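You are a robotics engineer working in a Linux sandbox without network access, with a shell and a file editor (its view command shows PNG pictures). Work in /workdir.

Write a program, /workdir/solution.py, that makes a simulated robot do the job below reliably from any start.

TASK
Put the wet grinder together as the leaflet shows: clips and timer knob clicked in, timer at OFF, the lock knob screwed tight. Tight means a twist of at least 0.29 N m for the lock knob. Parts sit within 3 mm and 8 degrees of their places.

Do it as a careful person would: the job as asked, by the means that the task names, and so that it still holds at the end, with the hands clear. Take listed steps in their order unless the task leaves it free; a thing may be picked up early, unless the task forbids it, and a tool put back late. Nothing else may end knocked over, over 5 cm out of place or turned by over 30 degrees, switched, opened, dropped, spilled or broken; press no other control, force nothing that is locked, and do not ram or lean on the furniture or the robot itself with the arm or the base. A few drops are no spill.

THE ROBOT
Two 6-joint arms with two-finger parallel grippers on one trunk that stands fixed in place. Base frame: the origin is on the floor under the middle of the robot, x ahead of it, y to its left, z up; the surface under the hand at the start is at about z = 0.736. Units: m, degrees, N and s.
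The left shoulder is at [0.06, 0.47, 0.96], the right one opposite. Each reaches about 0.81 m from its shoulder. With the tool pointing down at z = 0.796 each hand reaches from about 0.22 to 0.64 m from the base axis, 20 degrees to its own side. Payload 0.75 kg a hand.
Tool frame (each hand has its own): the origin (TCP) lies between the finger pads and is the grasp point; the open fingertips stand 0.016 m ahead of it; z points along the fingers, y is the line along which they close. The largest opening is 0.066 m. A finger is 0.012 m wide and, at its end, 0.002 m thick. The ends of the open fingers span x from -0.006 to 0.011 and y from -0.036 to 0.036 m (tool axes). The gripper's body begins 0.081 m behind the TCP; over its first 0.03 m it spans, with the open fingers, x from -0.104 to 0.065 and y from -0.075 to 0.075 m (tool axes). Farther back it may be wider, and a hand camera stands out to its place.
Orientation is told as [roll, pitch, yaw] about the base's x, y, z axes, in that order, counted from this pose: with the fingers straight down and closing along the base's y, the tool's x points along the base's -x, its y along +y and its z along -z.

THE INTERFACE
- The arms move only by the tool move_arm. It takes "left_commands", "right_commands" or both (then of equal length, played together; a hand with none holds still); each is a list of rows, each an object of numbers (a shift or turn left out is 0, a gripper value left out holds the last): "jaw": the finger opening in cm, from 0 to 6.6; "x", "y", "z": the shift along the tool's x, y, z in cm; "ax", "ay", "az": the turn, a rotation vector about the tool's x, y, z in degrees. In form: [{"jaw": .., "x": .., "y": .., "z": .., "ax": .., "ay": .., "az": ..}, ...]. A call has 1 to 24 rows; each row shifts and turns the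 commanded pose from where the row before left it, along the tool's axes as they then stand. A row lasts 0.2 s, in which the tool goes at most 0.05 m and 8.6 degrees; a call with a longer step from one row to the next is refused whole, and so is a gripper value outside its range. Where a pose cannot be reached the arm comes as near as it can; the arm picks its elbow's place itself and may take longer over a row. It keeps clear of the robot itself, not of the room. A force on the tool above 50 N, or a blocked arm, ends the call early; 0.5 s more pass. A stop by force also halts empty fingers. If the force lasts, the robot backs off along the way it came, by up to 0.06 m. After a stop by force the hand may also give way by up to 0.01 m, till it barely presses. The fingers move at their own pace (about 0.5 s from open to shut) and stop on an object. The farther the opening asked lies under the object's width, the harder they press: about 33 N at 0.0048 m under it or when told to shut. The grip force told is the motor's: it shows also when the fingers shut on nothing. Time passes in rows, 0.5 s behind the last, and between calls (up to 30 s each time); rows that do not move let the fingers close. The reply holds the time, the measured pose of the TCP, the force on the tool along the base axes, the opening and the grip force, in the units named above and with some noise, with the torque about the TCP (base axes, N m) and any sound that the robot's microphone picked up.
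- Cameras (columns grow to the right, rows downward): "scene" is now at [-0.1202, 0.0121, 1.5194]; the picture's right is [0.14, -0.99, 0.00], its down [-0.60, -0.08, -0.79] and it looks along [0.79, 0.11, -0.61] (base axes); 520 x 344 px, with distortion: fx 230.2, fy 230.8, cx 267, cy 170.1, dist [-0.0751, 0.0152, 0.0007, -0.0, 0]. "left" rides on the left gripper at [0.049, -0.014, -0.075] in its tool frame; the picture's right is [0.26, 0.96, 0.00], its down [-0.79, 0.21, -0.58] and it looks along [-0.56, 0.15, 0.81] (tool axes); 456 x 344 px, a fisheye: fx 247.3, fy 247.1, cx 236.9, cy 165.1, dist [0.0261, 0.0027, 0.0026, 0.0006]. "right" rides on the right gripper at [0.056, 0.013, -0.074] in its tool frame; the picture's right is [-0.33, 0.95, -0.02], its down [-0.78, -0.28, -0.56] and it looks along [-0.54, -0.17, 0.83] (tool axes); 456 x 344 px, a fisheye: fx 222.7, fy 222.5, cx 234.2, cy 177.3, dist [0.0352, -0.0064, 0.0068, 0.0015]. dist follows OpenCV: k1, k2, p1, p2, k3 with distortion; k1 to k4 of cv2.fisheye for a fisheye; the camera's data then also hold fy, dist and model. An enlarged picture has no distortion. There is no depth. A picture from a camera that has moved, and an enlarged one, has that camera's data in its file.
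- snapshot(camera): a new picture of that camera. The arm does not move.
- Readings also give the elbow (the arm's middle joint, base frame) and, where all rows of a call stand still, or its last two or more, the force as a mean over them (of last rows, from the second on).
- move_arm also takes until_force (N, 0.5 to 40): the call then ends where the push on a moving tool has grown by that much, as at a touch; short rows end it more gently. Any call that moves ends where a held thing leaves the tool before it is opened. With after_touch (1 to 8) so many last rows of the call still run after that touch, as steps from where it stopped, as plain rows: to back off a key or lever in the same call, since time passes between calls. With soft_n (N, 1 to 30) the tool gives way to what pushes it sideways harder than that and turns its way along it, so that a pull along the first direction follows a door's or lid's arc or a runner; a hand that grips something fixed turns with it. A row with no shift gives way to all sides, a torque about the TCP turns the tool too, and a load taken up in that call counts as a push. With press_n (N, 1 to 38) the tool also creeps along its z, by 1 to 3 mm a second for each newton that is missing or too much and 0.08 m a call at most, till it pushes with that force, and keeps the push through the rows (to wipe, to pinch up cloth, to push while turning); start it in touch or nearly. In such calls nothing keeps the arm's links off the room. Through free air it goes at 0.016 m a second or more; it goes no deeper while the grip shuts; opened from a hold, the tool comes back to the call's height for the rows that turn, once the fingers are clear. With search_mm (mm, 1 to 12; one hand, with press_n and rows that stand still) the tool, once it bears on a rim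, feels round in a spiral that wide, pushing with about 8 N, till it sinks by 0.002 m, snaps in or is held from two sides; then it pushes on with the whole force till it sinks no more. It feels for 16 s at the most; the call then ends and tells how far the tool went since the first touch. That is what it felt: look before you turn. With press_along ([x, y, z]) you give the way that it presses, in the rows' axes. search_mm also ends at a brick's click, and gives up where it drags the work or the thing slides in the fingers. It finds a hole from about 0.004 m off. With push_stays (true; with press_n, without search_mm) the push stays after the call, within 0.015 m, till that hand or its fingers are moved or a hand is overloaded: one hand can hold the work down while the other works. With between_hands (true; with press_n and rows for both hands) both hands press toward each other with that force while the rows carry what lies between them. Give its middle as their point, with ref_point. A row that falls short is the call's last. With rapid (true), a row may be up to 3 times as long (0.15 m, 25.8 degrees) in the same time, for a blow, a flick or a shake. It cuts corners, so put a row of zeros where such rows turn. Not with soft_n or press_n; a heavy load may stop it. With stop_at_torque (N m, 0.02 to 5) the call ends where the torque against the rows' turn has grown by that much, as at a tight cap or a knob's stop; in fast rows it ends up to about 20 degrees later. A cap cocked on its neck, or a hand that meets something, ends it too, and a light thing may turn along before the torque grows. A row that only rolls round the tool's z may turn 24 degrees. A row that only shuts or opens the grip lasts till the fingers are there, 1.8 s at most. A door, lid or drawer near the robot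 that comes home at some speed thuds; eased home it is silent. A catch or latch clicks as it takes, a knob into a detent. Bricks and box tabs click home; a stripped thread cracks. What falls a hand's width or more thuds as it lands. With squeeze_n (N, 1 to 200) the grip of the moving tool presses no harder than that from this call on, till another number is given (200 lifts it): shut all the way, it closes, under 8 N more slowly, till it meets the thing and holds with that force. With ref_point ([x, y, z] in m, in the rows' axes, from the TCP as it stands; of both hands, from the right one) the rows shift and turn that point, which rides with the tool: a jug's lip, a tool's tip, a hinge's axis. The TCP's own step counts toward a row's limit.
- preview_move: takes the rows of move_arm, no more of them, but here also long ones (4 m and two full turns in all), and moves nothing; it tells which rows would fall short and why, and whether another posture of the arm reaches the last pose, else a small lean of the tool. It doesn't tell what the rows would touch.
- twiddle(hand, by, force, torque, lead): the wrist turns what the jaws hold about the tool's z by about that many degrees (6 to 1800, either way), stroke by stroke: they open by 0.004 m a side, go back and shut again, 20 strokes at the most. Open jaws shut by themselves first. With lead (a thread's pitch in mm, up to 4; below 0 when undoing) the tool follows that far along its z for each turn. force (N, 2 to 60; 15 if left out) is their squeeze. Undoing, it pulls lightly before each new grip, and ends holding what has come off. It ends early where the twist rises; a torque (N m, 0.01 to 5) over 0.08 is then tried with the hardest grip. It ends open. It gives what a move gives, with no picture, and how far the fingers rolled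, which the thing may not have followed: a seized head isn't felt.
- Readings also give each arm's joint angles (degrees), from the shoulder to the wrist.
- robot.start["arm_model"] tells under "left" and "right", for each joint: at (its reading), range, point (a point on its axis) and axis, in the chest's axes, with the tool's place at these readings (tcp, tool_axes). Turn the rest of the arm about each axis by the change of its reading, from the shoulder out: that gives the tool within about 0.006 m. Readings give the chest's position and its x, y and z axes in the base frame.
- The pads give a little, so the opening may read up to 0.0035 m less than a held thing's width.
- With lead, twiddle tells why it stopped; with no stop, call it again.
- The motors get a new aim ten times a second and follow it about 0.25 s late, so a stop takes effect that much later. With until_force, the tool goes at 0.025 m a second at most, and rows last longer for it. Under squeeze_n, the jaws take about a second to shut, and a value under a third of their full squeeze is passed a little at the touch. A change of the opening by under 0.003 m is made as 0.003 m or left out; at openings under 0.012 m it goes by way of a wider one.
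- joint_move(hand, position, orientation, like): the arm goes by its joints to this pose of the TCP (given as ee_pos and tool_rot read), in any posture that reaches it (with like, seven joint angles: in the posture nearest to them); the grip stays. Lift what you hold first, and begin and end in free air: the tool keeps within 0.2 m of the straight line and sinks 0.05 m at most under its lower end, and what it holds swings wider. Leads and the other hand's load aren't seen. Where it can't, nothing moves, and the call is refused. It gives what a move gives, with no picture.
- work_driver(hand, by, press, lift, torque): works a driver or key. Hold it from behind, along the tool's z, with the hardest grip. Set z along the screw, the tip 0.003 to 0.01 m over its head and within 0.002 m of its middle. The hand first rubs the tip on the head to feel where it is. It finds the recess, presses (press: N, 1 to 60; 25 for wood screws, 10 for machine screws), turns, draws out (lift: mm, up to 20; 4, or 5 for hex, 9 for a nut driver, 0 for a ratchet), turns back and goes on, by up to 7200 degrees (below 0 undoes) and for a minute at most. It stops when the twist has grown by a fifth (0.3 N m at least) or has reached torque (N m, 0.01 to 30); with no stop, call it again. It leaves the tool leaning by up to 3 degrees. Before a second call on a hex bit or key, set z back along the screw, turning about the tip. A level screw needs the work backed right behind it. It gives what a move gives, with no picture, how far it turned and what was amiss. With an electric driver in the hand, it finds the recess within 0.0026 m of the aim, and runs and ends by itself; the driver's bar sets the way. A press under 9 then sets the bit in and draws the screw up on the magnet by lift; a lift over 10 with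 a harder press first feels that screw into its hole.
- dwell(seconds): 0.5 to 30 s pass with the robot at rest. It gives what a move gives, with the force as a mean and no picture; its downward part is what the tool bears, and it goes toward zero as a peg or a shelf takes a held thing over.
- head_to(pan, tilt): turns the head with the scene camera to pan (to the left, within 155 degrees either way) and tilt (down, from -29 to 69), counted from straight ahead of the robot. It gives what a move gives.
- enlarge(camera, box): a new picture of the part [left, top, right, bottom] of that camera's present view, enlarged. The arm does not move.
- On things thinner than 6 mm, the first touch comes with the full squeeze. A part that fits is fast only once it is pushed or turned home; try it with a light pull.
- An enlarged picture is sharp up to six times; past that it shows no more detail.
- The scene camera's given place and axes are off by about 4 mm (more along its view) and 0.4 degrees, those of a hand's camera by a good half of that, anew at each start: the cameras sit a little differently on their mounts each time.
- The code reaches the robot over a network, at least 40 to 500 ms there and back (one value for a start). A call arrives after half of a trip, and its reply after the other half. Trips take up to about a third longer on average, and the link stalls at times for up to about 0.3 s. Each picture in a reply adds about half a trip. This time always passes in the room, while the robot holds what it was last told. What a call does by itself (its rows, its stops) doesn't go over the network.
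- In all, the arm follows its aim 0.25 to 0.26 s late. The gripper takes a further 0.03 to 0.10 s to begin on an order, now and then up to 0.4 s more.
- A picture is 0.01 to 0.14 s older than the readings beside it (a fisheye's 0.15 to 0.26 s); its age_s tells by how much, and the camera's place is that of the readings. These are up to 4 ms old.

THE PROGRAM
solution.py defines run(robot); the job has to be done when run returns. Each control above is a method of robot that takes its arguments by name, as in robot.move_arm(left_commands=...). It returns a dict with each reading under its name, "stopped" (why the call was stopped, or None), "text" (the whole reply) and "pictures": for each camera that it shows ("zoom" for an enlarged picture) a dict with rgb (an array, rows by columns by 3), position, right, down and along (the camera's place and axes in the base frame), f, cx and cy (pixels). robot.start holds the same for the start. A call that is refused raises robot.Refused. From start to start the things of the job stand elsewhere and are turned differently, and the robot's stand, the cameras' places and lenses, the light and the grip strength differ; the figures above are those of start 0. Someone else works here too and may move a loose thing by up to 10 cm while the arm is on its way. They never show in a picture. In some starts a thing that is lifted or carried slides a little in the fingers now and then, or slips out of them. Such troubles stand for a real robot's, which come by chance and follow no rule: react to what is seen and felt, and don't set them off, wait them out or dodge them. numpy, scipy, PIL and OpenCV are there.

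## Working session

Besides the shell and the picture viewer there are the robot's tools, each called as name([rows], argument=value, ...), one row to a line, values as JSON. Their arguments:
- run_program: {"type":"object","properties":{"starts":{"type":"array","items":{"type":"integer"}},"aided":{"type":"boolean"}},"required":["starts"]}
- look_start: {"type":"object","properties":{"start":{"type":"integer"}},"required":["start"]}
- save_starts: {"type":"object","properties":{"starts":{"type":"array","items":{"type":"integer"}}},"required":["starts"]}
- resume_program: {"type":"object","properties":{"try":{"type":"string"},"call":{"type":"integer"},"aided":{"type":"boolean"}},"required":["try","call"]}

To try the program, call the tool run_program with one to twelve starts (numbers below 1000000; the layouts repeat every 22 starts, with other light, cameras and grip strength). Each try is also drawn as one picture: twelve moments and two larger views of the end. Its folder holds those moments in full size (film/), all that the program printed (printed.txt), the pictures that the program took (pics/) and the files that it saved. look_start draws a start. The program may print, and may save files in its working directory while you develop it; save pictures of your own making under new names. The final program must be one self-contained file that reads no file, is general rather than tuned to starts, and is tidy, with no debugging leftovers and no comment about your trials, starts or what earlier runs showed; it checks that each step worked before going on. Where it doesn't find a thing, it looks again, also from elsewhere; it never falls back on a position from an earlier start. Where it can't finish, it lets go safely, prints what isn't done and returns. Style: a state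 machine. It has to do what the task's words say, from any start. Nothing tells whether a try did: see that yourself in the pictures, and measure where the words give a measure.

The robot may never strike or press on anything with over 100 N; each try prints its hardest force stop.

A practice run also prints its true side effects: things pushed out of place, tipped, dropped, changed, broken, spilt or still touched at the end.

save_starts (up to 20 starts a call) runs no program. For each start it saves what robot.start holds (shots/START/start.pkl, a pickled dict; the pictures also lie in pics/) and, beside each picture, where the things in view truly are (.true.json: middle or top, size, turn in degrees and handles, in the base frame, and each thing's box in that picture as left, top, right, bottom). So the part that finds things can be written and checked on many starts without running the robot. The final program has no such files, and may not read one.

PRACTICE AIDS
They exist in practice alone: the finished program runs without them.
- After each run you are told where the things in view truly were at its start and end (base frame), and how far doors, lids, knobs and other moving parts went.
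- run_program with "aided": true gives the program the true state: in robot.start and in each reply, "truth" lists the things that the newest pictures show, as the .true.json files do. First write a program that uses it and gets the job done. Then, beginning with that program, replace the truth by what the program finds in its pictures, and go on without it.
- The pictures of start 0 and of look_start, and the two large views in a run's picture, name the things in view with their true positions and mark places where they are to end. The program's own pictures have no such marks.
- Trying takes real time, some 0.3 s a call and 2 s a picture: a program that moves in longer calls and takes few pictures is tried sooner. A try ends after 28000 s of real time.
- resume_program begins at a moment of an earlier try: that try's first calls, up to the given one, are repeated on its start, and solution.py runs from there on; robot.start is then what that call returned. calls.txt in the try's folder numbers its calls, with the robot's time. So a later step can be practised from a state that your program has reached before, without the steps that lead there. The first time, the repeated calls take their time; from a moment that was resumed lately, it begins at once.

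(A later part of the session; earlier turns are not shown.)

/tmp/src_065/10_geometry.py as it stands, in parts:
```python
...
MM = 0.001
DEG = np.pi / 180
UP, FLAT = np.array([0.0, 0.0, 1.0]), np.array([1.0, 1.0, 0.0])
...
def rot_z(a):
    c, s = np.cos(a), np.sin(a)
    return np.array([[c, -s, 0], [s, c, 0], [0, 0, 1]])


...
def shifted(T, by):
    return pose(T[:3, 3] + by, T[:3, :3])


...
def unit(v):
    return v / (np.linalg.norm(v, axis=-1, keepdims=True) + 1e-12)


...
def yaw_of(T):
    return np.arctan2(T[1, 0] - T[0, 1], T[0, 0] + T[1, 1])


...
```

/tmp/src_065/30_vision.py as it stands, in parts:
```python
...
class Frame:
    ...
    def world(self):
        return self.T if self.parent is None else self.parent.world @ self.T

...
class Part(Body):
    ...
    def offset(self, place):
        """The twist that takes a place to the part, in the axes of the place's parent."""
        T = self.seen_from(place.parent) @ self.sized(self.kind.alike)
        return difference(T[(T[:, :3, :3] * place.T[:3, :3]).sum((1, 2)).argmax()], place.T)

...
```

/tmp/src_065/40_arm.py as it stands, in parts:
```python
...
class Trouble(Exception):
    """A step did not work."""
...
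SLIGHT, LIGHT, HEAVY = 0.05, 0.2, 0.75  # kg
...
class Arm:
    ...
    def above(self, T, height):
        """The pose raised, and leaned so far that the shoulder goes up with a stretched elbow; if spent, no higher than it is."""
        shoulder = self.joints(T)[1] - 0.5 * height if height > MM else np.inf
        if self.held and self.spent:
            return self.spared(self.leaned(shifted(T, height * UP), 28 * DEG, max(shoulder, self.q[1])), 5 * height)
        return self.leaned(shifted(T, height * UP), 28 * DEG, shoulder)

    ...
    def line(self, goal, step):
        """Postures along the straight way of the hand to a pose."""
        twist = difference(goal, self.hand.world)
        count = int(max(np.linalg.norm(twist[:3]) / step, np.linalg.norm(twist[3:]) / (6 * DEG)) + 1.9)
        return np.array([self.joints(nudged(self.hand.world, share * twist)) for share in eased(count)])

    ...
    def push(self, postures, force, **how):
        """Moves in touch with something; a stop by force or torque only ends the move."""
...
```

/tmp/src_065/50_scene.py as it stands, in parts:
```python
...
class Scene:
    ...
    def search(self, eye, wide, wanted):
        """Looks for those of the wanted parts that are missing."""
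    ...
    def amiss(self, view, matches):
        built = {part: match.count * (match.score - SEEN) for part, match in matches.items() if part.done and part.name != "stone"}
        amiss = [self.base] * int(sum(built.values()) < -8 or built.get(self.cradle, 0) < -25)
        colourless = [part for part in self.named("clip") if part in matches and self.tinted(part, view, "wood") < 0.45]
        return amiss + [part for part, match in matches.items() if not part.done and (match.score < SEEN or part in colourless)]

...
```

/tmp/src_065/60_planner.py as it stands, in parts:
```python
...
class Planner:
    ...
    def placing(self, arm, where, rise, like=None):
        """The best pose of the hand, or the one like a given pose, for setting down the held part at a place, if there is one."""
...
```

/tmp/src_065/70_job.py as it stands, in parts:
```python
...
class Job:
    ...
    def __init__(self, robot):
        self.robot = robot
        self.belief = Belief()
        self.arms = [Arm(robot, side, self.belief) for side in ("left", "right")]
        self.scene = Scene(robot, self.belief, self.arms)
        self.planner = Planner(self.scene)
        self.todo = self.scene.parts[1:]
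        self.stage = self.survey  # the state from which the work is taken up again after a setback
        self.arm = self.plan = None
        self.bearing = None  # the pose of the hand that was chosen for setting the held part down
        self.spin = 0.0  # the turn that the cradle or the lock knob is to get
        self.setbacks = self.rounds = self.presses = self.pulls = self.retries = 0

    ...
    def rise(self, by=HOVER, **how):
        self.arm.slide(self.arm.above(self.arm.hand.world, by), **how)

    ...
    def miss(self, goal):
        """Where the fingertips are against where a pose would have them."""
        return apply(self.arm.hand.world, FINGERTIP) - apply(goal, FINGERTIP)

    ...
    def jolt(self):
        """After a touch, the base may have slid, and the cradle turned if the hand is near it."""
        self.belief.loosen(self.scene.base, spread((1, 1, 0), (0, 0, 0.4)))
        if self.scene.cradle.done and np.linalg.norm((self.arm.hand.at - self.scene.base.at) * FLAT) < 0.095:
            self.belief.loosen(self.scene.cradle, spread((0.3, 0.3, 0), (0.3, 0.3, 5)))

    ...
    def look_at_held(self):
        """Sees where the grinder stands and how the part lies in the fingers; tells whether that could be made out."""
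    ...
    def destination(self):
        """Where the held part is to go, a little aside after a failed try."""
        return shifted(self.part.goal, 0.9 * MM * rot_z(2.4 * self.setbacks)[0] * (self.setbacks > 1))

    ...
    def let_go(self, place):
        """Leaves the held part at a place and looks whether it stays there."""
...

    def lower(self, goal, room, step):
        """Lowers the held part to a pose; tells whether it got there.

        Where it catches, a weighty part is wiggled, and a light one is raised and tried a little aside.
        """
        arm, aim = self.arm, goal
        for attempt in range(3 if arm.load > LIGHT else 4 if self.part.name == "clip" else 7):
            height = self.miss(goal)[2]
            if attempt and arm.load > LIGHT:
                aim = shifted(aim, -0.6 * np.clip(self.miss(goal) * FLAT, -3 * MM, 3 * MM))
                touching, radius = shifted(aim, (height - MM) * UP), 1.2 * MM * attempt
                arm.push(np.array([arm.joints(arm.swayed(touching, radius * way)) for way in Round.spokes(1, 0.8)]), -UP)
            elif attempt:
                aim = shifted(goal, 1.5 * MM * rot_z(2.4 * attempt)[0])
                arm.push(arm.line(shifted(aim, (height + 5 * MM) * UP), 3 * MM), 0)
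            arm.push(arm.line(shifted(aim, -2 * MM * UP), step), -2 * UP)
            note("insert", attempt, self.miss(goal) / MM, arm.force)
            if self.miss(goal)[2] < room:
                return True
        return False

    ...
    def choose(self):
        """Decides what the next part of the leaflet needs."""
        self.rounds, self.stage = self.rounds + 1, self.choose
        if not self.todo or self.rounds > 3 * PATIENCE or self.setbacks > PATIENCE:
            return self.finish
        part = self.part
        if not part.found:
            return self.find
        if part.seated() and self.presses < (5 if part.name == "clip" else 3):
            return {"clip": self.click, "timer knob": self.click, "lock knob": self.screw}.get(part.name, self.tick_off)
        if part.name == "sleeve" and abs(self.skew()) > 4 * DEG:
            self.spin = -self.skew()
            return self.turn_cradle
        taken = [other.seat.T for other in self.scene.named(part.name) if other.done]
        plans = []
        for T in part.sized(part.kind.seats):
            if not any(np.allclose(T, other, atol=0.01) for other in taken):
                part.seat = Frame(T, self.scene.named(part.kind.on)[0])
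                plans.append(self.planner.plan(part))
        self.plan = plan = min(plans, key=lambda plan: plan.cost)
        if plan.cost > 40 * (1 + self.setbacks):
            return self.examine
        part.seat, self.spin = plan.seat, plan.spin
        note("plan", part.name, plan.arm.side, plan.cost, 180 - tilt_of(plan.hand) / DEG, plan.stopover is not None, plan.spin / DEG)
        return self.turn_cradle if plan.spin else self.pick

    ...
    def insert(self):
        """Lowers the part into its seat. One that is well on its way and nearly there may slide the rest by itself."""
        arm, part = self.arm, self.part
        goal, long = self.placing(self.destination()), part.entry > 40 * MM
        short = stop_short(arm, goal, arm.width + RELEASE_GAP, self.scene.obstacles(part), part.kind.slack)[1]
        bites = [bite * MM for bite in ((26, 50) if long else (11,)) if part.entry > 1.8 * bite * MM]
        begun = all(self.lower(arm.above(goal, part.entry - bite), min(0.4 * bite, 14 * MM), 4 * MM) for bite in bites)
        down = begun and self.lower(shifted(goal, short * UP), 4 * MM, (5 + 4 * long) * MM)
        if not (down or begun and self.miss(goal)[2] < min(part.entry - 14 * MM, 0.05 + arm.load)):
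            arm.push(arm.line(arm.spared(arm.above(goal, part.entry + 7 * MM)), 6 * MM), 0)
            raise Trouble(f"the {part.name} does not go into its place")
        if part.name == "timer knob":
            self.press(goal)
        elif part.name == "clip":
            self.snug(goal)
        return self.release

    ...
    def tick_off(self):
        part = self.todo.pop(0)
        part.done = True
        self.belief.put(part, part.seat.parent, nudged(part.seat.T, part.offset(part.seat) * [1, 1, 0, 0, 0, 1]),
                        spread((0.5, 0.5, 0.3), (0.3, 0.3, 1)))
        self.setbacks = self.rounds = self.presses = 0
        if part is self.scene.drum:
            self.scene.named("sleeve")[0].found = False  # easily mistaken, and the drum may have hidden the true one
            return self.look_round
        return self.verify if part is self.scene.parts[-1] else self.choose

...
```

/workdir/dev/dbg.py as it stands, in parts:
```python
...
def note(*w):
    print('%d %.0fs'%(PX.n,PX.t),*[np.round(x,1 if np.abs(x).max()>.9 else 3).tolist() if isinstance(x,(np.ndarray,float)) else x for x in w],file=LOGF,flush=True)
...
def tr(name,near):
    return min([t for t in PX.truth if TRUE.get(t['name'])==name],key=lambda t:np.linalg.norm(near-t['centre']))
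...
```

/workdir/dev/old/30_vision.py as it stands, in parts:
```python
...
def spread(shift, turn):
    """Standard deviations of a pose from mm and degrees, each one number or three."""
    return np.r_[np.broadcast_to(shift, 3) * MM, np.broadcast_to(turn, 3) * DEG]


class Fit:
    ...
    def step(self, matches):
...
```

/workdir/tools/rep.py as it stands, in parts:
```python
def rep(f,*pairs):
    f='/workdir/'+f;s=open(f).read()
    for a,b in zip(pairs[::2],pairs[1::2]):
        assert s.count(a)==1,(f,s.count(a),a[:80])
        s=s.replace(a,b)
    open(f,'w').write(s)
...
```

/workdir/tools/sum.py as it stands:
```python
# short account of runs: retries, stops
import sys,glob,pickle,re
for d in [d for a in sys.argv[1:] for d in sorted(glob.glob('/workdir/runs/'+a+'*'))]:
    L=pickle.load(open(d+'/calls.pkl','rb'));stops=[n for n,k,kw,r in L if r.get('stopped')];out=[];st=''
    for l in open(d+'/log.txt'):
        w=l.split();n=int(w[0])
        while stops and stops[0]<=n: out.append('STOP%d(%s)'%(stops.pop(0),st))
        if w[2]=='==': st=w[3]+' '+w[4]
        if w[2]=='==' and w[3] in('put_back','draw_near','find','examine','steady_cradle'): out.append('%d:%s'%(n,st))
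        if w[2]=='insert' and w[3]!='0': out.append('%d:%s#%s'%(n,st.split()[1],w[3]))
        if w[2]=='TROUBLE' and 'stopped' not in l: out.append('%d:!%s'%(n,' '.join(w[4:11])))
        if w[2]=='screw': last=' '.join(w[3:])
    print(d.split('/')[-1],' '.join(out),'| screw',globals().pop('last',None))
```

View /tmp/m.jpg

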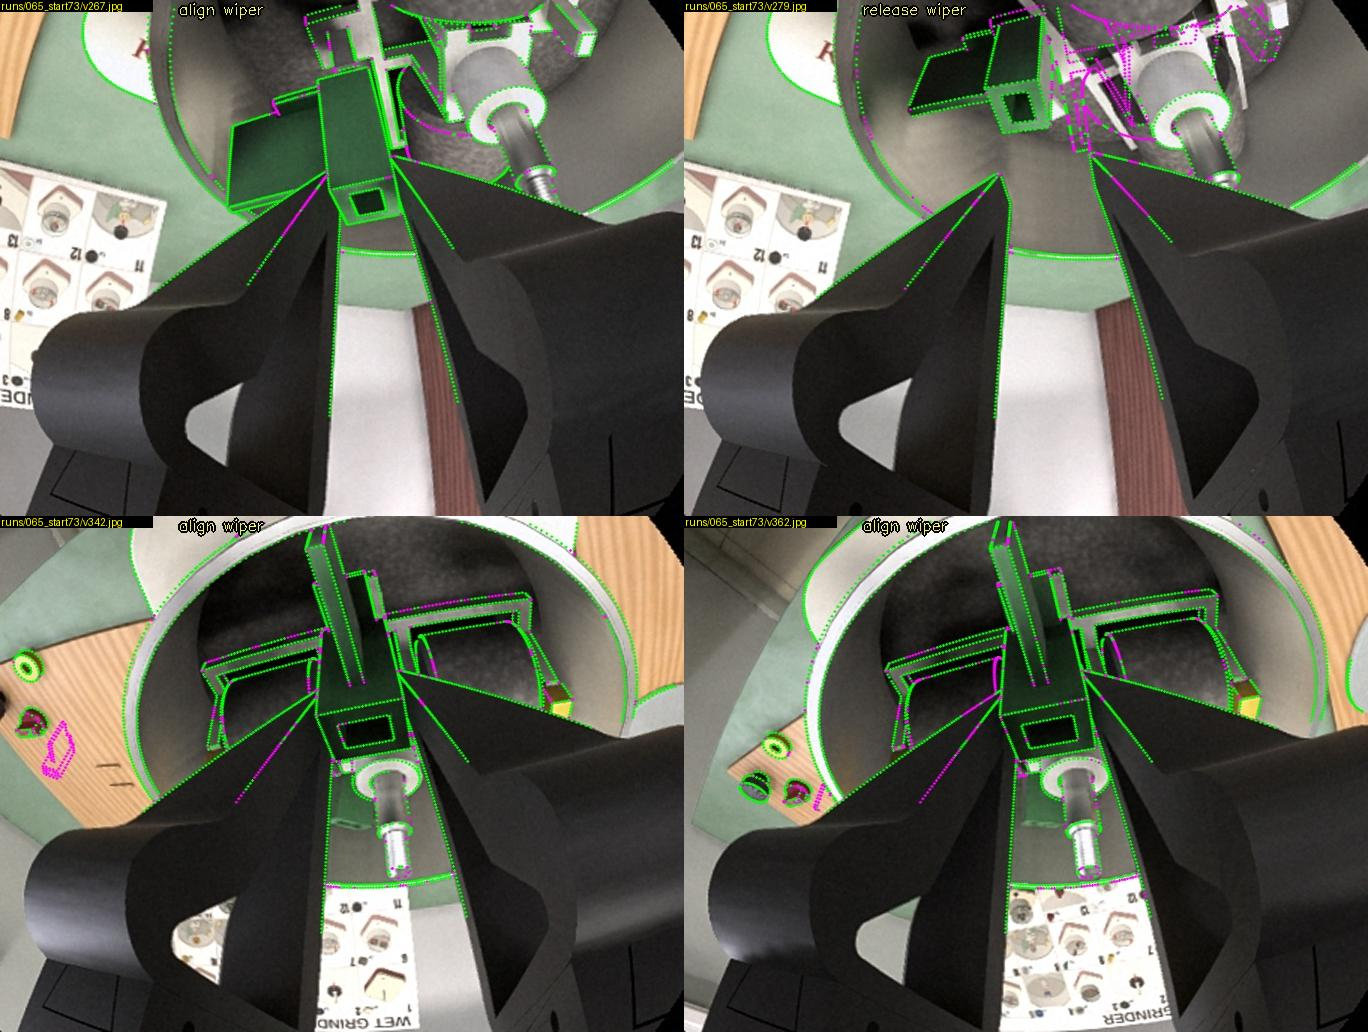

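```bash
cd /workdir && cat > /tmp/y.py <<'EOF'
RESUME='/workdir/runs/065_start73/ck_257_pick_wiper.pkl'
def report(J,tag):
    part,c=J.part,J.scene.cradle
    tw,tc=tr(part.name,part.middle),tr('cradle',c.middle)
    R=part.seat.world[:3,:3]
    ew,ec=part.middle-tw['centre'],c.middle-tc['centre']
    note(tag,'believed',part.offset(part.seat)/spread(1,1),'err w',ew@R/MM,'err c',ec@R/MM,'yaw c',yaw_of(c.world)/DEG,'sight',unit(part.at-J.arm.camera.at)@R,'scale',J.belief.scale*100)
    note({k:v for k,v in tw.items() if k!='box'},{k:v for k,v in tc.items() if k!='box'})
def AFTER(J):
    st=J.pick
    while st!=J.insert: st=J.step(st)
    arm,part=J.arm,J.part
    J.look_at_held();report(J,'aligned')
    goal=J.placing(J.destination())
    for h in (3,0,-4,-11):
        arm.push(arm.line(arm.above(goal,part.entry+h*MM),4*MM),-2*UP*(h<0))
        J.jolt();J.look_at_held();report(J,'h%d'%h);note(J.miss(goal)/MM,arm.force)
EOF
python tools/build.py dev/hook.py dev/dbg.py /tmp/y.py; sed -n '/^class Part/,/^class View/p' src/30_vision.py
```

```text
2815 lines
class Part(Body):
    def __init__(self, kind):
        super().__init__(kind.shape)
        self.kind, self.name, self.mass = kind, kind.name, kind.mass
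        self.found = self.handled = self.fast = self.lost_at_seat = False
        self.done = kind.name == "base"
        self.seat = None
        self.last_seen = []

    def lose(self):
        self.found, self.last_seen = self.done, [self.at] + self.last_seen[:3]
        self.lost_at_seat |= bool(self.seat) and np.linalg.norm((self.at - self.seat.at) * FLAT) < 0.03

    def offset(self, place):
        """The twist that takes a place to the part, in the axes of the place's parent."""
        T = self.seen_from(place.parent) @ self.sized(self.kind.alike)
        return difference(T[(T[:, :3, :3] * place.T[:3, :3]).sum((1, 2)).argmax()], place.T)

    def seated(self):
        """Whether it is in its place, though perhaps not yet pressed or screwed home."""
        play = 8 if self.name == "drum" else 3.5
        return bool(self.seat) and (np.abs(self.offset(self.seat)) < spread((play, play, max(play, self.kind.proud + 0.5)), 6)).all()

    @property
    def goal(self):
        """The pose in which it is best put into its seat."""
        return self.seat.world @ ALLOWANCES.get(self.name, np.eye(4))

    @property
    def entry(self):
        return self.kind.entry * self.scale

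    def cloud(self):
        return self.shape.cloud(float(np.clip(self.shape.reach / 14, 2 * MM, 12 * MM))) * self.scale

    def resting(self, spot, R):
        """Its pose when it lies, turned by R, with its middle over a spot of the ground."""
        p = spot - R @ self.shape.middle * self.scale
        p[2] = spot[2] - (self.cloud() @ R[2]).min()
        return pose(p, R)


def camera_pose(picture):
    u, _, vt = np.linalg.svd(np.array([picture["right"], picture["down"], picture["along"]]).T)
    return pose(picture["position"], u @ vt)


def doubled(normals):
    x, y = normals[..., 0], normals[..., 1]
    return np.stack([x * x - y * y, 2 * x * y], -1)


def sample(image, uv):
    flat = np.asarray(uv, np.float32).reshape(-1, 2)
    grid = np.resize(flat, (len(flat) // 512 + 1, 512, 2))
    values = cv2.remap(image, grid, None, cv2.INTER_LINEAR, borderMode=cv2.BORDER_REPLICATE)
    return values.reshape(-1, *image.shape[2:])[:len(flat)].reshape(uv.shape[:-1] + image.shape[2:])


class View:
```

resume_program(try="065_start73", call=257, aided=true)

```text
start 73: the program ran to its end; ended at 503 s after 18 calls; force stops 0; side effects: wg wiper0 is still touched; picture: runs/066_start73/film.png
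truly, at the start (base frame, m): grinder motor base middle [0.574, 0.039, 0.842], turned 86.0 degrees; drive coupling middle [0.418, -0.191, 0.752], turned 61.0 degrees; grinder drum middle [0.397, 0.275, 0.79], turned 10.0 degrees; seal collar middle [0.416, -0.269, 0.751], turned 128.0 degrees; roller cradle middle [0.681, -0.268, 0.777], turned -81.0 degrees; roller stone middle [0.569, -0.224, 0.774], turned 89.0 degrees; batter wiper middle [0.676, -0.412, 0.767], turned 173.0 degrees; roller stone middle [0.555, -0.31, 0.773], turned 82.0 degrees; batter wiper middle [0.481, -0.332, 0.767], turned 49.0 degrees; pressure sleeve middle [0.529, 0.416, 0.756], turned -174.0 degrees; thrust washer middle [0.389, -0.3, 0.751], turned -71.0 degrees; drum cover middle [0.629, 0.339, 0.759], turned -143.0 degrees; axle clip middle [0.485, -0.211, 0.758], turned 34.0 degrees; axle clip middle [0.454, -0.224, 0.751], turned 52.0 degrees; lock knob middle [0.401, -0.381, 0.76], turned 76.0 degrees; timer knob middle [0.447, -0.352, 0.758], turned -13.0 degrees
truly, at the end (base frame, m): grinder motor base middle [0.452, 0.001, 0.842], turned 86.0 degrees; drive coupling middle [0.432, 0.003, 0.822], turned -35.0 degrees; grinder drum middle [0.432, 0.003, 0.87], turned -47.0 degrees; seal collar middle [0.432, 0.003, 0.878], turned -178.0 degrees; roller cradle middle [0.431, 0.003, 0.878], turned -125.0 degrees; roller stone middle [0.455, 0.038, 0.867], turned 56.0 degrees; batter wiper middle [0.481, -0.032, 0.883], turned -124.0 degrees; roller stone middle [0.408, -0.032, 0.867], turned 55.0 degrees; batter wiper middle [0.482, -0.332, 0.767], turned 49.0 degrees; pressure sleeve middle [0.529, 0.416, 0.756], turned -174.0 degrees; thrust washer middle [0.389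, -0.299, 0.751], turned -71.0 degrees; drum cover middle [0.629, 0.339, 0.759], turned -143.0 degrees; axle clip middle [0.391, -0.055, 0.886], turned 55.0 degrees; axle clip middle [0.472, 0.06, 0.883], turned -124.0 degrees; lock knob middle [0.402, -0.381, 0.76], turned 75.0 degrees; timer knob middle [0.447, -0.352, 0.758], turned -13.0 degrees
left: ['wiper']
```

```bash
cd /workdir && cut -c1-420 runs/066_start73/log.txt
```

```text
257 479s == pick wiper cpu 2 mem 485
259 484s   look 1 wipe:0.83/231  wipe[-0.7, -1.0, -1.8]
260 486s at grip [-0.7, 1.0, -0.6]
261 487s width 14.8 15.6
262 488s == carry wiper cpu 3 mem 485
263 494s == align wiper cpu 3 mem 485
264 494s   look 7 base:0.52/105 crad:0.76/414 wipe:0.77/212 cove:0.34/9  base[0.4, 0.5, -2.1] wipe[-0.5, 0.7, -0.7]
264 494s align [0.6, 0.6, -34.3, 0.4, 1.3, 0.3] [0.1, -0.0, -0.3, 1.3, -0.3, -0.3]
266 496s   look 6 base:0.66/82 crad:0.76/574 wipe:0.79/212  base[0.5, 0.8, -2.1] wipe[-0.1, -0.0, -1.1]
266 496s align [-0.2, 1.0, -0.4, -0.0, 0.1, -0.1] [0.1, -0.0, -0.4, 1.3, -0.4, -0.3]
267 496s   look 6 base:0.70/81 crad:0.75/575 wipe:0.79/212  base[0.5, 0.7, -2.1] wipe[-0.1, 0.0, -1.3]
267 496s aligned believed [0.7, 0.8, 32.1, -0.0, 0.1, 0.1] err w [-0.1, -0.0, -1.3] err c [-0.2, 0.1, -1.1] yaw c -123.8 sight [0.051, 0.675, -0.736] scale 96.2
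267 496s {'name': 'batter wiper', 'centre': [0.482, -0.031, 0.907], 'size': [0.019, 0.049, 0.041], 'yaw': -124.0, 'tilt': 1, 'foot_top_z': [0.886, 0.927]} {'name': 'roller cradle', 'centre': [0.432, 0.003, 0.878], 'size': [0.147, 0.108, 0.061], 'yaw': -123.0, 'tilt': 0, 'foot_top_z': [0.847, 0.909]}
269 498s   look 6 base:0.73/73 crad:0.78/575 wipe:0.80/212  base[0.4, 0.7, -2.1] wipe[-0.7, 0.4, -1.3]
269 498s h3 believed [0.1, 1.1, 28.2, -0.2, 0.1, 0.1] err w [-0.8, -0.0, -1.3] err c [-0.4, 0.1, -1.1] yaw c -123.8 sight [0.051, 0.675, -0.736] scale 96.2
269 498s {'name': 'batter wiper', 'centre': [0.483, -0.031, 0.903], 'size': [0.019, 0.049, 0.041], 'yaw': -124.0, 'tilt': 1, 'foot_top_z': [0.882, 0.923]} {'name': 'roller cradle', 'centre': [0.432, 0.003, 0.878], 'size': [0.147, 0.108, 0.061], 'yaw': -123.0, 'tilt': 0, 'foot_top_z': [0.847, 0.909]}
269 498s [0.7, -0.5, 28.2] [3.5, 2.1, 5.4]
271 499s   look 6 base:0.75/96 crad:0.76/514 wipe:0.80/212  base[-0.1, 1.1, -2.1] wipe[-1.2, 0.1, -1.2]
271 499s h0 believed [1.0, -0.9, 24.7, -0.0, 0.3, -0.1] err w [-1.1, -0.6, -1.2] err c [-1.1, 0.1, -1.1] yaw c -123.6 sight [0.058, 0.676, -0.735] scale 96.2
271 499s {'name': 'batter wiper', 'centre': [0.481, -0.03, 0.899], 'size': [0.019, 0.049, 0.041], 'yaw': -124.0, 'tilt': 1, 'foot_top_z': [0.878, 0.919]} {'name': 'roller cradle', 'centre': [0.432, 0.003, 0.878], 'size': [0.147, 0.108, 0.061], 'yaw': -124.0, 'tilt': 0, 'foot_top_z': [0.847, 0.909]}
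271 499s [-1.6, 0.2, 24.2] [3.9, 2.3, 5.4]
273 501s   look 6 base:0.79/74 crad:0.76/483 wipe:0.80/212  base[0.1, 0.2, -2.1] wipe[-0.6, 0.5, -0.2]
273 501s h-4 believed [0.0, -0.5, 17.4, 0.0, -0.1, 0.5] err w [-0.748, 0.061, -0.251] err c [-0.4, -0.8, -1.1] yaw c -124.1 sight [0.049, 0.673, -0.738] scale 96.2
273 501s {'name': 'batter wiper', 'centre': [0.481, -0.031, 0.891], 'size': [0.019, 0.049, 0.041], 'yaw': -124.0, 'tilt': 1, 'foot_top_z': [0.871, 0.912]} {'name': 'roller cradle', 'centre': [0.432, 0.003, 0.878], 'size': [0.147, 0.108, 0.061], 'yaw': -124.0, 'tilt': 0, 'foot_top_z': [0.847, 0.909]}
273 501s [-1.1, -0.4, 17.2] [-7.3, -7.4, 2.5]
275 502s   look 6 base:0.82/63 crad:0.75/446 wipe:0.79/212  base[0.2, 0.2, -2.1] wipe[-1.0, 0.4, -0.4]
275 502s h-11 believed [0.6, -0.2, 10.8, 0.9, -0.2, 1.2] err w [-1.1, -0.2, -0.4] err c [0.5, -0.5, -1.1] yaw c -124.7 sight [0.052, 0.672, -0.739] scale 96.2
275 502s {'name': 'batter wiper', 'centre': [0.481, -0.032, 0.884], 'size': [0.019, 0.049, 0.041], 'yaw': -124.0, 'tilt': 1, 'foot_top_z': [0.863, 0.904]} {'name': 'roller cradle', 'centre': [0.431, 0.003, 0.878], 'size': [0.147, 0.108, 0.061], 'yaw': -125.0, 'tilt': 2, 'foot_top_z': [0.845, 0.912]}
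275 502s [-1.6, -1.4, 10.1] [2.5, 3.3, 5.3]
```

```bash
cd /workdir && cat > /tmp/t.py <<'EOF'
import glob,re,collections,numpy as np
D=collections.defaultdict(list)
for d in sorted(glob.glob('/workdir/runs/05[6-8]*')+glob.glob('/workdir/runs/06[05]*')):
    for l in open(d+'/log.txt'):
        w=l.split()
        if w[2]=='==': st=w[3]+' '+w[4]
        m=re.search(r'crad:([-0-9.]+)/(\d+)',l)
        if m and w[2]=='look' and 'cradle' not in st.split()[1] and st.split()[1] in('stone','clip','wiper'): D[st].append((float(m[1]),int(m[2]),d[-2:]+':'+w[0]))
for k,v in D.items():
    if k.split()[0] in('align','release','click','turn_cradle'):
        print(k,len(v),np.percentile([x[0] for x in v],[10,25,50]),np.percentile([x[1] for x in v],[10,50]),[x for x in sorted(v) if x[0]<.5 and x[1]>100 and x[2][:2] not in('15','73','37','42')][:22])
EOF
python /tmp/t.py; sed -n '/^class Match/,$p' src/30_vision.py; grep -n "SEEN =" src/*
```

```text
align stone 98 [0.597 0.65  0.705] [240.7 361. ] []
release stone 59 [0.69 0.71 0.73] [516.8 907. ] []
turn_cradle stone 34 [0.66  0.695 0.72 ] [702.2 883. ] []
align clip 219 [0.218 0.48  0.58 ] [ 79.4 335. ] [(-0.15, 115, '12:263'), (-0.09, 203, '52:356'), (-0.08, 193, '52:361'), (-0.07, 203, '52:351'), (-0.03, 194, '52:383'), (-0.01, 228, '52:314'), (0.02, 236, '52:373'), (0.09, 254, '52:378'), (0.1, 165, '52:306'), (0.1, 713, '52:371'), (0.12, 675, '52:376'), (0.13, 207, '52:347'), (0.14, 196, '52:310'), (0.15, 712, '52:359'), (0.17, 181, '52:372'), (0.18, 608, '52:381'), (0.21, 188, '52:377'), (0.21, 714, '52:349'), (0.22, 466, '13:214'), (0.23, 710, '52:354'), (0.24, 171, '52:360'), (0.24, 212, '52:382')]
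release clip 45 [0.564 0.59  0.63 ] [406. 475.] []
turn_cradle clip 88 [0.64 0.67 0.7 ] [483.8 630.5] []
click clip 47 [0.57 0.65 0.68] [410.8 480. ] [(0.48, 326, '72:302')]
align wiper 88 [0.607 0.64  0.685] [218.5 343.5] []
release wiper 50 [0.256 0.61  0.655] [196.6 445.5] []
turn_cradle wiper 30 [0.638 0.66  0.685] [521.8 637. ] []
class Match:
    """The edges that a picture shows within a span (pixels) of a body's outline."""

    def __init__(self, view, body, others, span):
        self.view, self.body, self.span = view, body, span
        self.points, self.uv, self.normals = view.outline(body, others)
        self.count = len(self.points)
        self.offsets, self.weights = view.crossings(self.uv, self.normals, np.ceil(span))
        self.score = view.agreement(self.uv, self.normals).sum() / (self.count + 1)

    def gaps(self):
        """How far each point now lies from its likeliest edge, and the weight of that measurement."""
        moved = self.view.project(self.body.point(self.points)) - self.uv
        gaps = self.offsets - (moved * self.normals).sum(1)[:, None]
        trust = self.weights / (1 + (gaps / (0.6 * self.span)) ** 2) ** 2
        pick = np.arange(self.count), trust.argmax(1)
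        noise = np.hypot(0.5, 0.25 * MM / self.view.pixel_size(self.body.middle))
        return gaps[pick], trust[pick] / noise ** 2 / (1 + trust[pick].sum() / 30)

    def evidence(self, flow):
        """What the gaps tell of the body's motion, given that blur and shadows make an outline a little too large or small."""
        gaps, weights = self.gaps()
        stiffness, force = (flow.T * weights) @ flow, (gaps * weights) @ flow
        swelling = stiffness[6] / (stiffness[6, 6] + (self.body.shape.reach / (0.25 * MM)) ** 2)
        return stiffness - np.outer(swelling, stiffness[6]), force - swelling * force[6]


class Belief:
    """One Gaussian over the size of the parts and the poses of all uncertain frames."""

    def __init__(self):
        self.scale = 1.0
        self.cov = np.array([[0.025 ** 2]])
        self.slots = {}

    def remember(self):
        return self.scale, self.cov.copy(), dict(self.slots), [(f, dict(vars(f))) for f in self.slots]

    def recall(self, memory):
        self.scale, self.cov, self.slots = memory[0], memory[1].copy(), dict(memory[2])
        for frame, values in memory[3]:
            vars(frame).update(values)

    def loosen(self, frame, deviations, keep=1.0):
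        """Adds uncertainty to a frame, keeping the given share of what it had."""
        if frame not in self.slots:
            self.slots[frame] = slice(len(self.cov), len(self.cov) + frame.size)
            self.cov = np.pad(self.cov, (0, frame.size))
        slot = self.slots[frame]
        self.cov[slot] *= keep
        self.cov[:, slot] *= keep
        self.cov[slot, slot] += np.diag(deviations ** 2)

    def put(self, frame, parent, T, deviations):
        """Gives a frame a new pose in a parent, unrelated to what was believed of it."""
        frame.parent, frame.T = parent, T
        self.loosen(frame, deviations, keep=0)
        self.nudge(np.zeros(len(self.cov)))

    def nudge(self, change):
        self.scale *= np.exp(change[0])
        for frame, slot in self.slots.items():
            frame.nudge(change[slot])
            if isinstance(frame, Part):
                frame.scale = self.scale

    def motion(self, frame, other):
        """How the unknowns shift, turn and grow a frame against another, in the world's axes."""
        motion = np.zeros((7, len(self.cov)))
        motion[6, 0] = isinstance(frame, Part)
        for sign, end in ((1, frame), (-1, other)):
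            for link in end.chain():
                if link in self.slots:
                    axes = link.parent.world[:3, :3] if link.parent else np.eye(3)
                    shift, turn = axes @ link.basis().reshape(2, 3, -1)
                    shift = shift + np.cross(turn.T, frame.at - link.at).T
                    motion[:6, self.slots[link]] += sign * np.vstack([shift, turn])
        return motion

    @staticmethod
    def flow(view, body, points, normals):
        """How far edge points move along their normals as the body shifts, turns and grows."""
        world = body.point(points)
        uv = view.project(world + 1e-5 * np.eye(4, 3)[:, None])
        pull = ((uv[:3] - uv[3]) * normals).sum(2).T / 1e-5
        return np.c_[pull, np.cross(world - body.at, pull), (pull * (world - body.at)).sum(1)]

    def sweep(self, view, bodies, others):
        """Tries the three most uncertain ways in which the outlines can move; gives the best change."""
        outlines = [(body, *view.outline(body, others)) for body in bodies]
        flow = np.vstack([self.flow(view, body, p, n) @ self.motion(body, view.camera) for body, p, _, n in outlines])
        if len(flow) < 8:
            return np.zeros(len(self.cov))
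        some = slice(None, None, len(flow) // 220 + 1)
        flow = flow[some] / np.sqrt(len(flow[some]))
        variances, modes = np.linalg.eigh(flow @ self.cov @ flow.T)
        sigmas = np.sqrt(np.abs(variances[-3:])) + 1e-6
        ways = self.cov @ flow.T @ modes[:, -3:] / sigmas ** 2
        step = max(1.5, np.prod(5 * sigmas + 2) ** (1 / 3) / 22)
        grid = np.stack(np.meshgrid(*[step * np.arange(-n, n + 1) for n in (2.7 * sigmas / step).round()]), -1).reshape(-1, 3)
        points, drift = [], []
        for body, p, _, _ in outlines:
            twist, arm = (self.motion(body, view.camera) @ ways).T, (body.point(p) - body.at)[:, None]
            points.append(body.point(p))
            drift.append(twist[:, :3] + np.cross(twist[:, 3:6], arm) + twist[:, 6:] * arm)
        uv = view.project(np.vstack(points)[some] + np.einsum("gk,nkd->gnd", grid, np.vstack(drift)[some]))
        normals = np.vstack([o[3] for o in outlines])[some]
        score = (view.agreement(uv, normals, round(step)) * view.shows(uv)).mean(1)
        return ways @ grid[np.argmax(score * np.exp(-0.015 * ((grid / sigmas) ** 2).sum(1)))]

    def fit(self, pairs, others, spans, start=None):
        """Updates the belief until, for each pair of view and body, the outline lies on the picture's edges."""
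        state = np.zeros(len(self.cov)) if start is None else start
        self.nudge(state)
        for span in spans:
            matches = [Match(view, body, others, span) for view, body in pairs]
            used = [(m, self.motion(m.body, m.view.camera), self.flow(m.view, m.body, m.points, m.normals))
                    for m in matches if m.count > 3]
            for _ in range(3):
                information, pull = np.zeros_like(self.cov), np.zeros_like(state)
                for match, motion, flow in used:
                    stiffness, force = match.evidence(flow)
                    information += motion.T @ stiffness @ motion
                    pull += force @ motion
                damping = np.eye(len(state)) + self.cov @ information
                change = np.linalg.solve(damping, self.cov @ (pull + information @ state)) - state
                self.nudge(change)
                state = state + change
        cov = np.linalg.solve(damping, self.cov)
        self.cov = (cov + cov.T) / 2
        return matches

    def observe(self, view, bodies, others, groups):
        """Fits the bodies that show in a picture, leaving out those that are not where they were believed to be.

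        The coarse search goes by the given groups of bodies, which move independently. Gives the matches by body.
        """
        shown = [body for body in bodies if len(view.outline(body, others)[0]) >= 10]
        if not shown:
            return {}
        memory = self.remember()
        groups = [[body for body in group if body in shown] for group in groups]
        start = sum(self.sweep(view, group, others) for group in list(filter(None, groups)) or [shown])
        matches = {m.body: m for m in self.fit([(view, body) for body in shown], others, (6, 4, 2.5, 2), start)}
        sound = [body for body in shown if matches[body].score > SEEN]
        if len(sound) < len(shown):
            self.recall(memory)
            if sound:
                matches.update({m.body: m for m in self.fit([(view, b) for b in sound], others, (6, 4, 2.5, 2), start)})
        return matches


SEEN = 0.27  # the share of an outline that must lie on edges
src/30_vision.py:387:SEEN = 0.27  # the share of an outline that must lie on edges
```

```bash
cd /workdir && python tools/sum.py 04 05 06 2>/dev/null | grep -o "^[^ ]*\|[0-9]*:\(clip\|stone\)#[0-9]" | tr '\n' ' ' | sed 's/0[0-9][0-9]_start/\n&/g' | grep '#'; for r in 057_start19:277:300 056_start14:335:345; do IFS=: read a b c <<< $r; awk -v b=$b -v c=$c '$1>=b && $1<=c' runs/$a/log.txt | cut -c1-130; done
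```

```text
040_start10 142:stone#0 
040_start11 163:stone#0 173:stone#0 
040_start4 162:stone#0 172:stone#0 208:stone#0 
042_start4 148:stone#1 154:stone#1 160:stone#1 
042_start5 369:stone#1 
042_start7 283:clip#1 285:clip#2 
042_start9 238:stone#1 
043_start11 171:stone#1 173:stone#2 
043_start22 250:stone#1 
043_start7 168:stone#1 170:stone#2 
278 576s == insert wiper cpu 106 mem 484
279 578s insert 0 [-0.2, 0.9, 7.5] [5.7, 7.4, 24.4]
281 580s insert 1 [-0.5, 1.0, 7.7] [4.5, 7.4, 22.6]
283 584s insert 2 [-0.3, 2.5, 7.6] [5.9, 9.0, 23.0]
285 587s insert 3 [0.2, 0.9, 7.6] [5.0, 7.5, 23.0]
287 590s insert 4 [-0.8, 2.0, 7.5] [5.9, 7.0, 22.4]
289 593s insert 5 [1.8, 3.4, 7.6] [5.8, 8.2, 22.4]
291 596s insert 6 [0.4, 1.6, 7.5] [7.0, 8.7, 22.2]
292 598s TROUBLE the wiper does not go into its place
292 598s == recover wiper cpu 106 mem 484
293 598s   look 7 base:0.82/159 crad:0.23/155 ston:0.19/97 ston:0.30/69 clip:0.18/21 
293 598s == align wiper cpu 107 mem 484
294 598s   look 10 base:0.58/146 crad:0.62/356 ston:0.18/25 wipe:0.72/235 
294 598s align [1.1, 12.1, -0.0, 0.4, -0.1, -17.1] [0.052, -0.035, -0.5, -0.083, -0.541, 0.034]
296 602s   look 6 base:0.53/150 crad:0.60/308 ston:0.16/57 ston:0.25/65 wipe:0.72/235 
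296 602s align [-1.0, -0.7, 0.3, -0.4, -0.1, -0.0] [0.13, -0.023, -0.725, -0.161, -0.601, 0.107]
297 604s == insert wiper cpu 109 mem 484
298 607s insert 0 [-0.4, -0.9, -5.5] [-0.3, -1.4, 5.2]
299 608s insert 0 [0.8, 0.5, -1.3] [7.9, 9.7, 16.3]
299 608s == release wiper cpu 109 mem 484
335 628s == insert wiper cpu 119 mem 484
336 629s insert 0 [0.413, -0.508, -0.541] [24.1, 28.7, 4.2]
337 630s insert 0 [0.7, -0.4, 8.3] [-4.0, -6.9, 6.2]
339 633s insert 1 [0.9, -0.5, 7.8] [17.3, 20.2, 15.2]
341 636s insert 2 [1.8, 0.9, -2.0] [19.3, 20.2, 10.5]
341 636s == release wiper cpu 119 mem 484
345 640s   look 9 base:0.57/75 crad:0.72/321 wipe:0.75/101 
345 640s seated wiper True [-0.878, -0.121, -0.026, -0.107, 0.201, -0.078]
345 640s == choose wiper cpu 120 mem 484
345 640s == tick_off wiper cpu 120 mem 484
345 640s == choose sleeve cpu 120 mem 484
345 640s plan sleeve left 0.476 25.0 False 0.0
345 640s == pick sleeve cpu 122 mem 484
```

```bash
cd /workdir && for r in 044 045 046 047 048 056 057 058 060 065; do python tools/sum.py $r 2>/dev/null; done | grep -o "^[^ ]*\|[0-9]*:\(clip\|stone\)#[0-9]" | tr '\n' ' ' | sed 's/0[0-9][0-9]_start/\n&/g' | grep '#'; grep -h -A4 "== insert clip" runs/05[67]*/log.txt runs/06[05]*/log.txt | grep -B1 -A2 "insert 1" | cut -c1-100; grep -n "ALLOWANCES" -A2 src/20_models.py; sed -n '/^def clip_shape/,/^def wiper_shape/p' src/20_models.py
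```

```text
045_start29 371:clip#1 
045_start44 199:stone#1 
047_start29 371:clip#1 
048_start24 173:stone#1 264:clip#1 
048_start27 191:stone#1 193:stone#2 284:clip#1 286:clip#2 288:clip#3 
048_start28 148:stone#1 169:stone#1 171:stone#2 
048_start45 292:clip#1 
056_start12 153:stone#1 155:stone#2 
056_start16 275:clip#1 
057_start18 329:clip#1 
057_start20 176:stone#1 178:stone#2 189:stone#1 191:stone#2 197:stone#1 199:stone#2 208:stone#1 210:stone#2 252:clip#1 
060_start52 289:clip#1 291:clip#2 293:clip#3 295:clip#4 297:clip#5 299:clip#6 327:clip#1 330:clip#2 333:clip#3 336:clip#4 339:clip#5 342:clip#6 
065_start67 158:stone#1 
065_start73 185:stone#1 
273 510s insert 0 [1.5, 0.0, 6.5] [10.7, 11.6, 19.7]
275 513s insert 1 [1.0, -0.5, 0.8] [12.1, 12.7, 18.5]
276 515s snug 1 1.6 [1.8, 0.6, -1.6] [-16.3, -20.5, -0.2]
276 515s == release clip cpu 107 mem 484
--
327 594s insert 0 [3.4, 1.5, 10.7] [9.9, 9.1, 18.4]
329 598s insert 1 [-1.4, -0.3, 1.0] [6.2, 6.7, 12.9]
329 598s == release clip cpu 107 mem 484
333 601s   look 7 base:0.73/143 crad:0.63/478 ston:0.33/163 clip:0.79/53 
--
250 541s insert 0 [3.8, 0.1, 8.9] [12.6, 10.4, 18.6]
252 545s insert 1 [-0.2, 0.3, 1.3] [6.2, 6.6, 9.5]
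253 547s snug 1 -0.174 [0.462, -0.037, 0.49] [19.7, 20.6, 7.4]
254 548s snug 3 1.2 [-0.5, -1.0, 2.6] [-7.7, -6.5, -0.8]
--
287 637s insert 0 [2.2, -1.8, 9.3] [8.4, -5.9, 18.7]
289 640s insert 1 [1.6, -3.7, 8.3] [13.3, -8.6, 19.5]
291 643s insert 2 [1.0, 0.4, 7.5] [5.5, -1.9, 18.3]
293 646s insert 3 [1.7, 0.1, 7.2] [2.5, 1.6, 16.3]
--
327 695s the left arm was stopped: stopped in row 10 (left hand): the force on the tool p
327 695s insert 1 [-0.3, -2.7, 50.2] [-3.4, 0.4, 0.8]
--
450 905s == insert clip cpu 154 mem 485
35:ALLOWANCES = {"stone": pose((MM, 0, 0)),  # its axle has to pass the cradle's hub
36-              "clip": pose((-0.5 * MM, 0, 0)) @ about(0.012 * UP, rot_y(-3 * DEG))}  # it is to lean on its stone and not away
37-
def clip_shape():
    return Shape(box(-4.6, 4.6, -12.4, 12.4, 11.6, 22.8),
                 loft((0, -2.4, 2.4, -4.1, 4.1), (1.5, -2.4, 2.4, -5, 5), (11.6, -2.4, 2.4, -5, 5)))


def wiper_shape():
```

```bash
cd /workdir && cat > /tmp/e.py <<'EOF'
from rep import rep
rep('src/70_job.py','''    def lower(self, goal, room, step):
        """Lowers the held part to a pose; tells whether it got there.

        Where it catches, a weighty part is wiggled, and a light one is raised and tried a little aside.
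        """
        arm, aim = self.arm, goal
        for attempt in range(3 if arm.load > LIGHT else 4 if self.part.name == "clip" else 7):
''','''    def skittish(self):
        """Whether the held part is light and goes onto the cradle, which turns away if it is touched amiss."""
        return self.part.kind.on == "cradle" and self.arm.load < LIGHT

    def lower(self, goal, room, step):
        """Lowers the held part to a pose; tells whether it got there.

        Where it catches, a weighty part is wiggled, and a light one is raised and tried a little aside.
        """
        arm, part, aim = self.arm, self.part, goal
        outside = part.offset(part.seat)[2] > part.entry - 3 * MM
        for attempt in range(3 if arm.load > LIGHT else 1 if self.skittish() and outside else 7):
''','''        return shifted(self.part.goal, 0.9 * MM * rot_z(2.4 * self.setbacks)[0] * (self.setbacks > 1))''',
'''        tries = self.setbacks + self.catches
        return shifted(self.part.goal, 0.9 * MM * rot_z(2.4 * tries)[0] * (tries > 1))''',
'''            raise Trouble(f"the {part.name} does not go into its place")
''','''            self.catches += self.skittish()
            if self.catches % 3:
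                self.jolt()
                return self.align
            raise Trouble(f"the {part.name} does not go into its place")
''','''        part = self.part
        self.let_go(part.seat)
''','''        part = self.part
        if self.skittish() and not self.arm.snapped:
            self.jolt()
            if self.look_at_held() and np.linalg.norm(part.offset(part.seat)[:2]) > 6 * MM:
                self.rise(part.entry + 7 * MM, free=False)
                raise Trouble(f"the cradle has turned away from the {part.name}")
        self.let_go(part.seat)
''','''self.setbacks = self.rounds = self.presses = self.pulls = self.retries = 0''','''self.setbacks = self.rounds = self.presses = self.catches = self.pulls = self.retries = 0''',
'''        self.setbacks = self.rounds = self.presses = 0''','''        self.setbacks = self.rounds = self.presses = self.catches = 0''')
rep('src/50_scene.py','''        amiss = [self.base] * int(sum(built.values()) < -8 or built.get(self.cradle, 0) < -25)
''','''        turned = self.cradle in built and matches[self.cradle].count * (matches[self.cradle].score - 0.42) < -25
        amiss = [self.base] * int(sum(built.values()) < -8 or turned)
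''')
EOF
PYTHONPATH=tools python /tmp/e.py; echo "Job.catches=0" >> dev/dbg.py; grep -n "TOPS =" -A1 src/20_models.py; sed -n '/^def drum_shape/,/^def cradle_shape/p' src/20_models.py;  awk '$1>=383 && $1<=420' runs/065_start73/log.txt | cut -c1-130; R=runs/065_start73; ls $R/v39*.jpg $R/v4[01]*.jpg; python tools/mont.py /tmp/m.jpg 3 0.7 $R/v386.jpg $(ls $R/v39*.jpg $R/v4[01]*.jpg | head -5)
```

```text
33:TOPS = {"base": BASE_TOP, "drum": DRUM_FLOOR, "cover": 9.0}  # the levels on parts at which other things can lie
34-ACROSS = rot_y(np.pi / 2)
def drum_shape():
    return Shape(Round(0, DRUM_FLOOR, 93.7, bore=6.8), Round(DRUM_FLOOR, 86, 93.7, bore=90.9), 
                 Round(86, 88, 95.7, bore=90.9), Round(DRUM_FLOOR, 47.5, 11.9, bore=6.8))


def cradle_shape():
383 707s   look 13 base:0.64/83 crad:0.11/515 ston:0.22/174 ston:0.11/231 clip:0.16/43 clip:-0.00/31 wipe:0.25/160 wipe:-0.04/47 
383 707s   look 13 base:0.64/83 crad:0.11/550 ston:0.19/177 ston:0.12/232 clip:0.11/43 clip:-0.03/34 wipe:0.48/121 wipe:-0.04/47 
383 707s seated wiper False [-0.9, 3.1, 1.1, 19.6, 1.3, 7.4]
383 707s == choose wiper cpu 149 mem 484
383 707s == find wiper cpu 149 mem 484
386 715s   look 7 base:0.84/161 crad:0.12/245 ston:0.12/92 ston:0.16/114 clip:0.04/22 clip:-0.03/28 
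388 715s   look 1 wipe:0.08/181 
388 715s in seat wiper 0.08 0.048 0.147
391 722s   look 8 base:0.77/185 crad:0.37/199 clip:0.39/21 
392 722s   look 1 wipe:0.06/329 
392 722s in seat wiper 0.062 0.179 0.144
394 726s   look 8 base:0.78/164 crad:0.48/247 ston:0.37/87 ston:0.35/123 
395 726s   look 1 wipe:0.39/274 
395 726s in seat wiper 0.391 0.0 0.56
398 731s   look 11 base:0.73/120 crad:0.36/126 ston:0.36/91 clip:0.38/19 wash:0.39/23 lock:0.36/29 
399 731s   look 1 wipe:0.05/257 
399 731s in seat wiper 0.053 0.012 0.189
401 736s   look 1  
403 739s   look 3 base:0.66/82 
407 746s   look 7 base:0.74/141 crad:0.42/164 ston:0.29/66 
408 746s   look 1 wipe:-0.01/321 
408 746s in seat wiper -0.011 0.446 0.313
411 753s   look 10 base:0.82/164 crad:0.38/107 ston:0.38/47 
412 753s   look 1 wipe:0.14/212 
412 753s in seat wiper 0.144 0.122 0.096
415 759s   look 2 base:0.90/15 wipe:-0.07/40 
417 762s   look 8 base:0.69/120 crad:0.19/16 wipe:0.08/107 cove:0.12/10 
418 762s   look 0  
418 762s in seat wiper None 0.0 0.0
418 762s TROUBLE the wiper is not to be seen
418 762s == recover wiper cpu 164 mem 484
runs/065_start73/v391.jpg
runs/065_start73/v392.jpg
runs/065_start73/v394.jpg
runs/065_start73/v395.jpg
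runs/065_start73/v398.jpg
runs/065_start73/v399.jpg
runs/065_start73/v401.jpg
runs/065_start73/v403.jpg
runs/065_start73/v407.jpg
runs/065_start73/v408.jpg
runs/065_start73/v411.jpg
runs/065_start73/v412.jpg
runs/065_start73/v415.jpg
runs/065_start73/v417.jpg
runs/065_start73/v418.jpg
```

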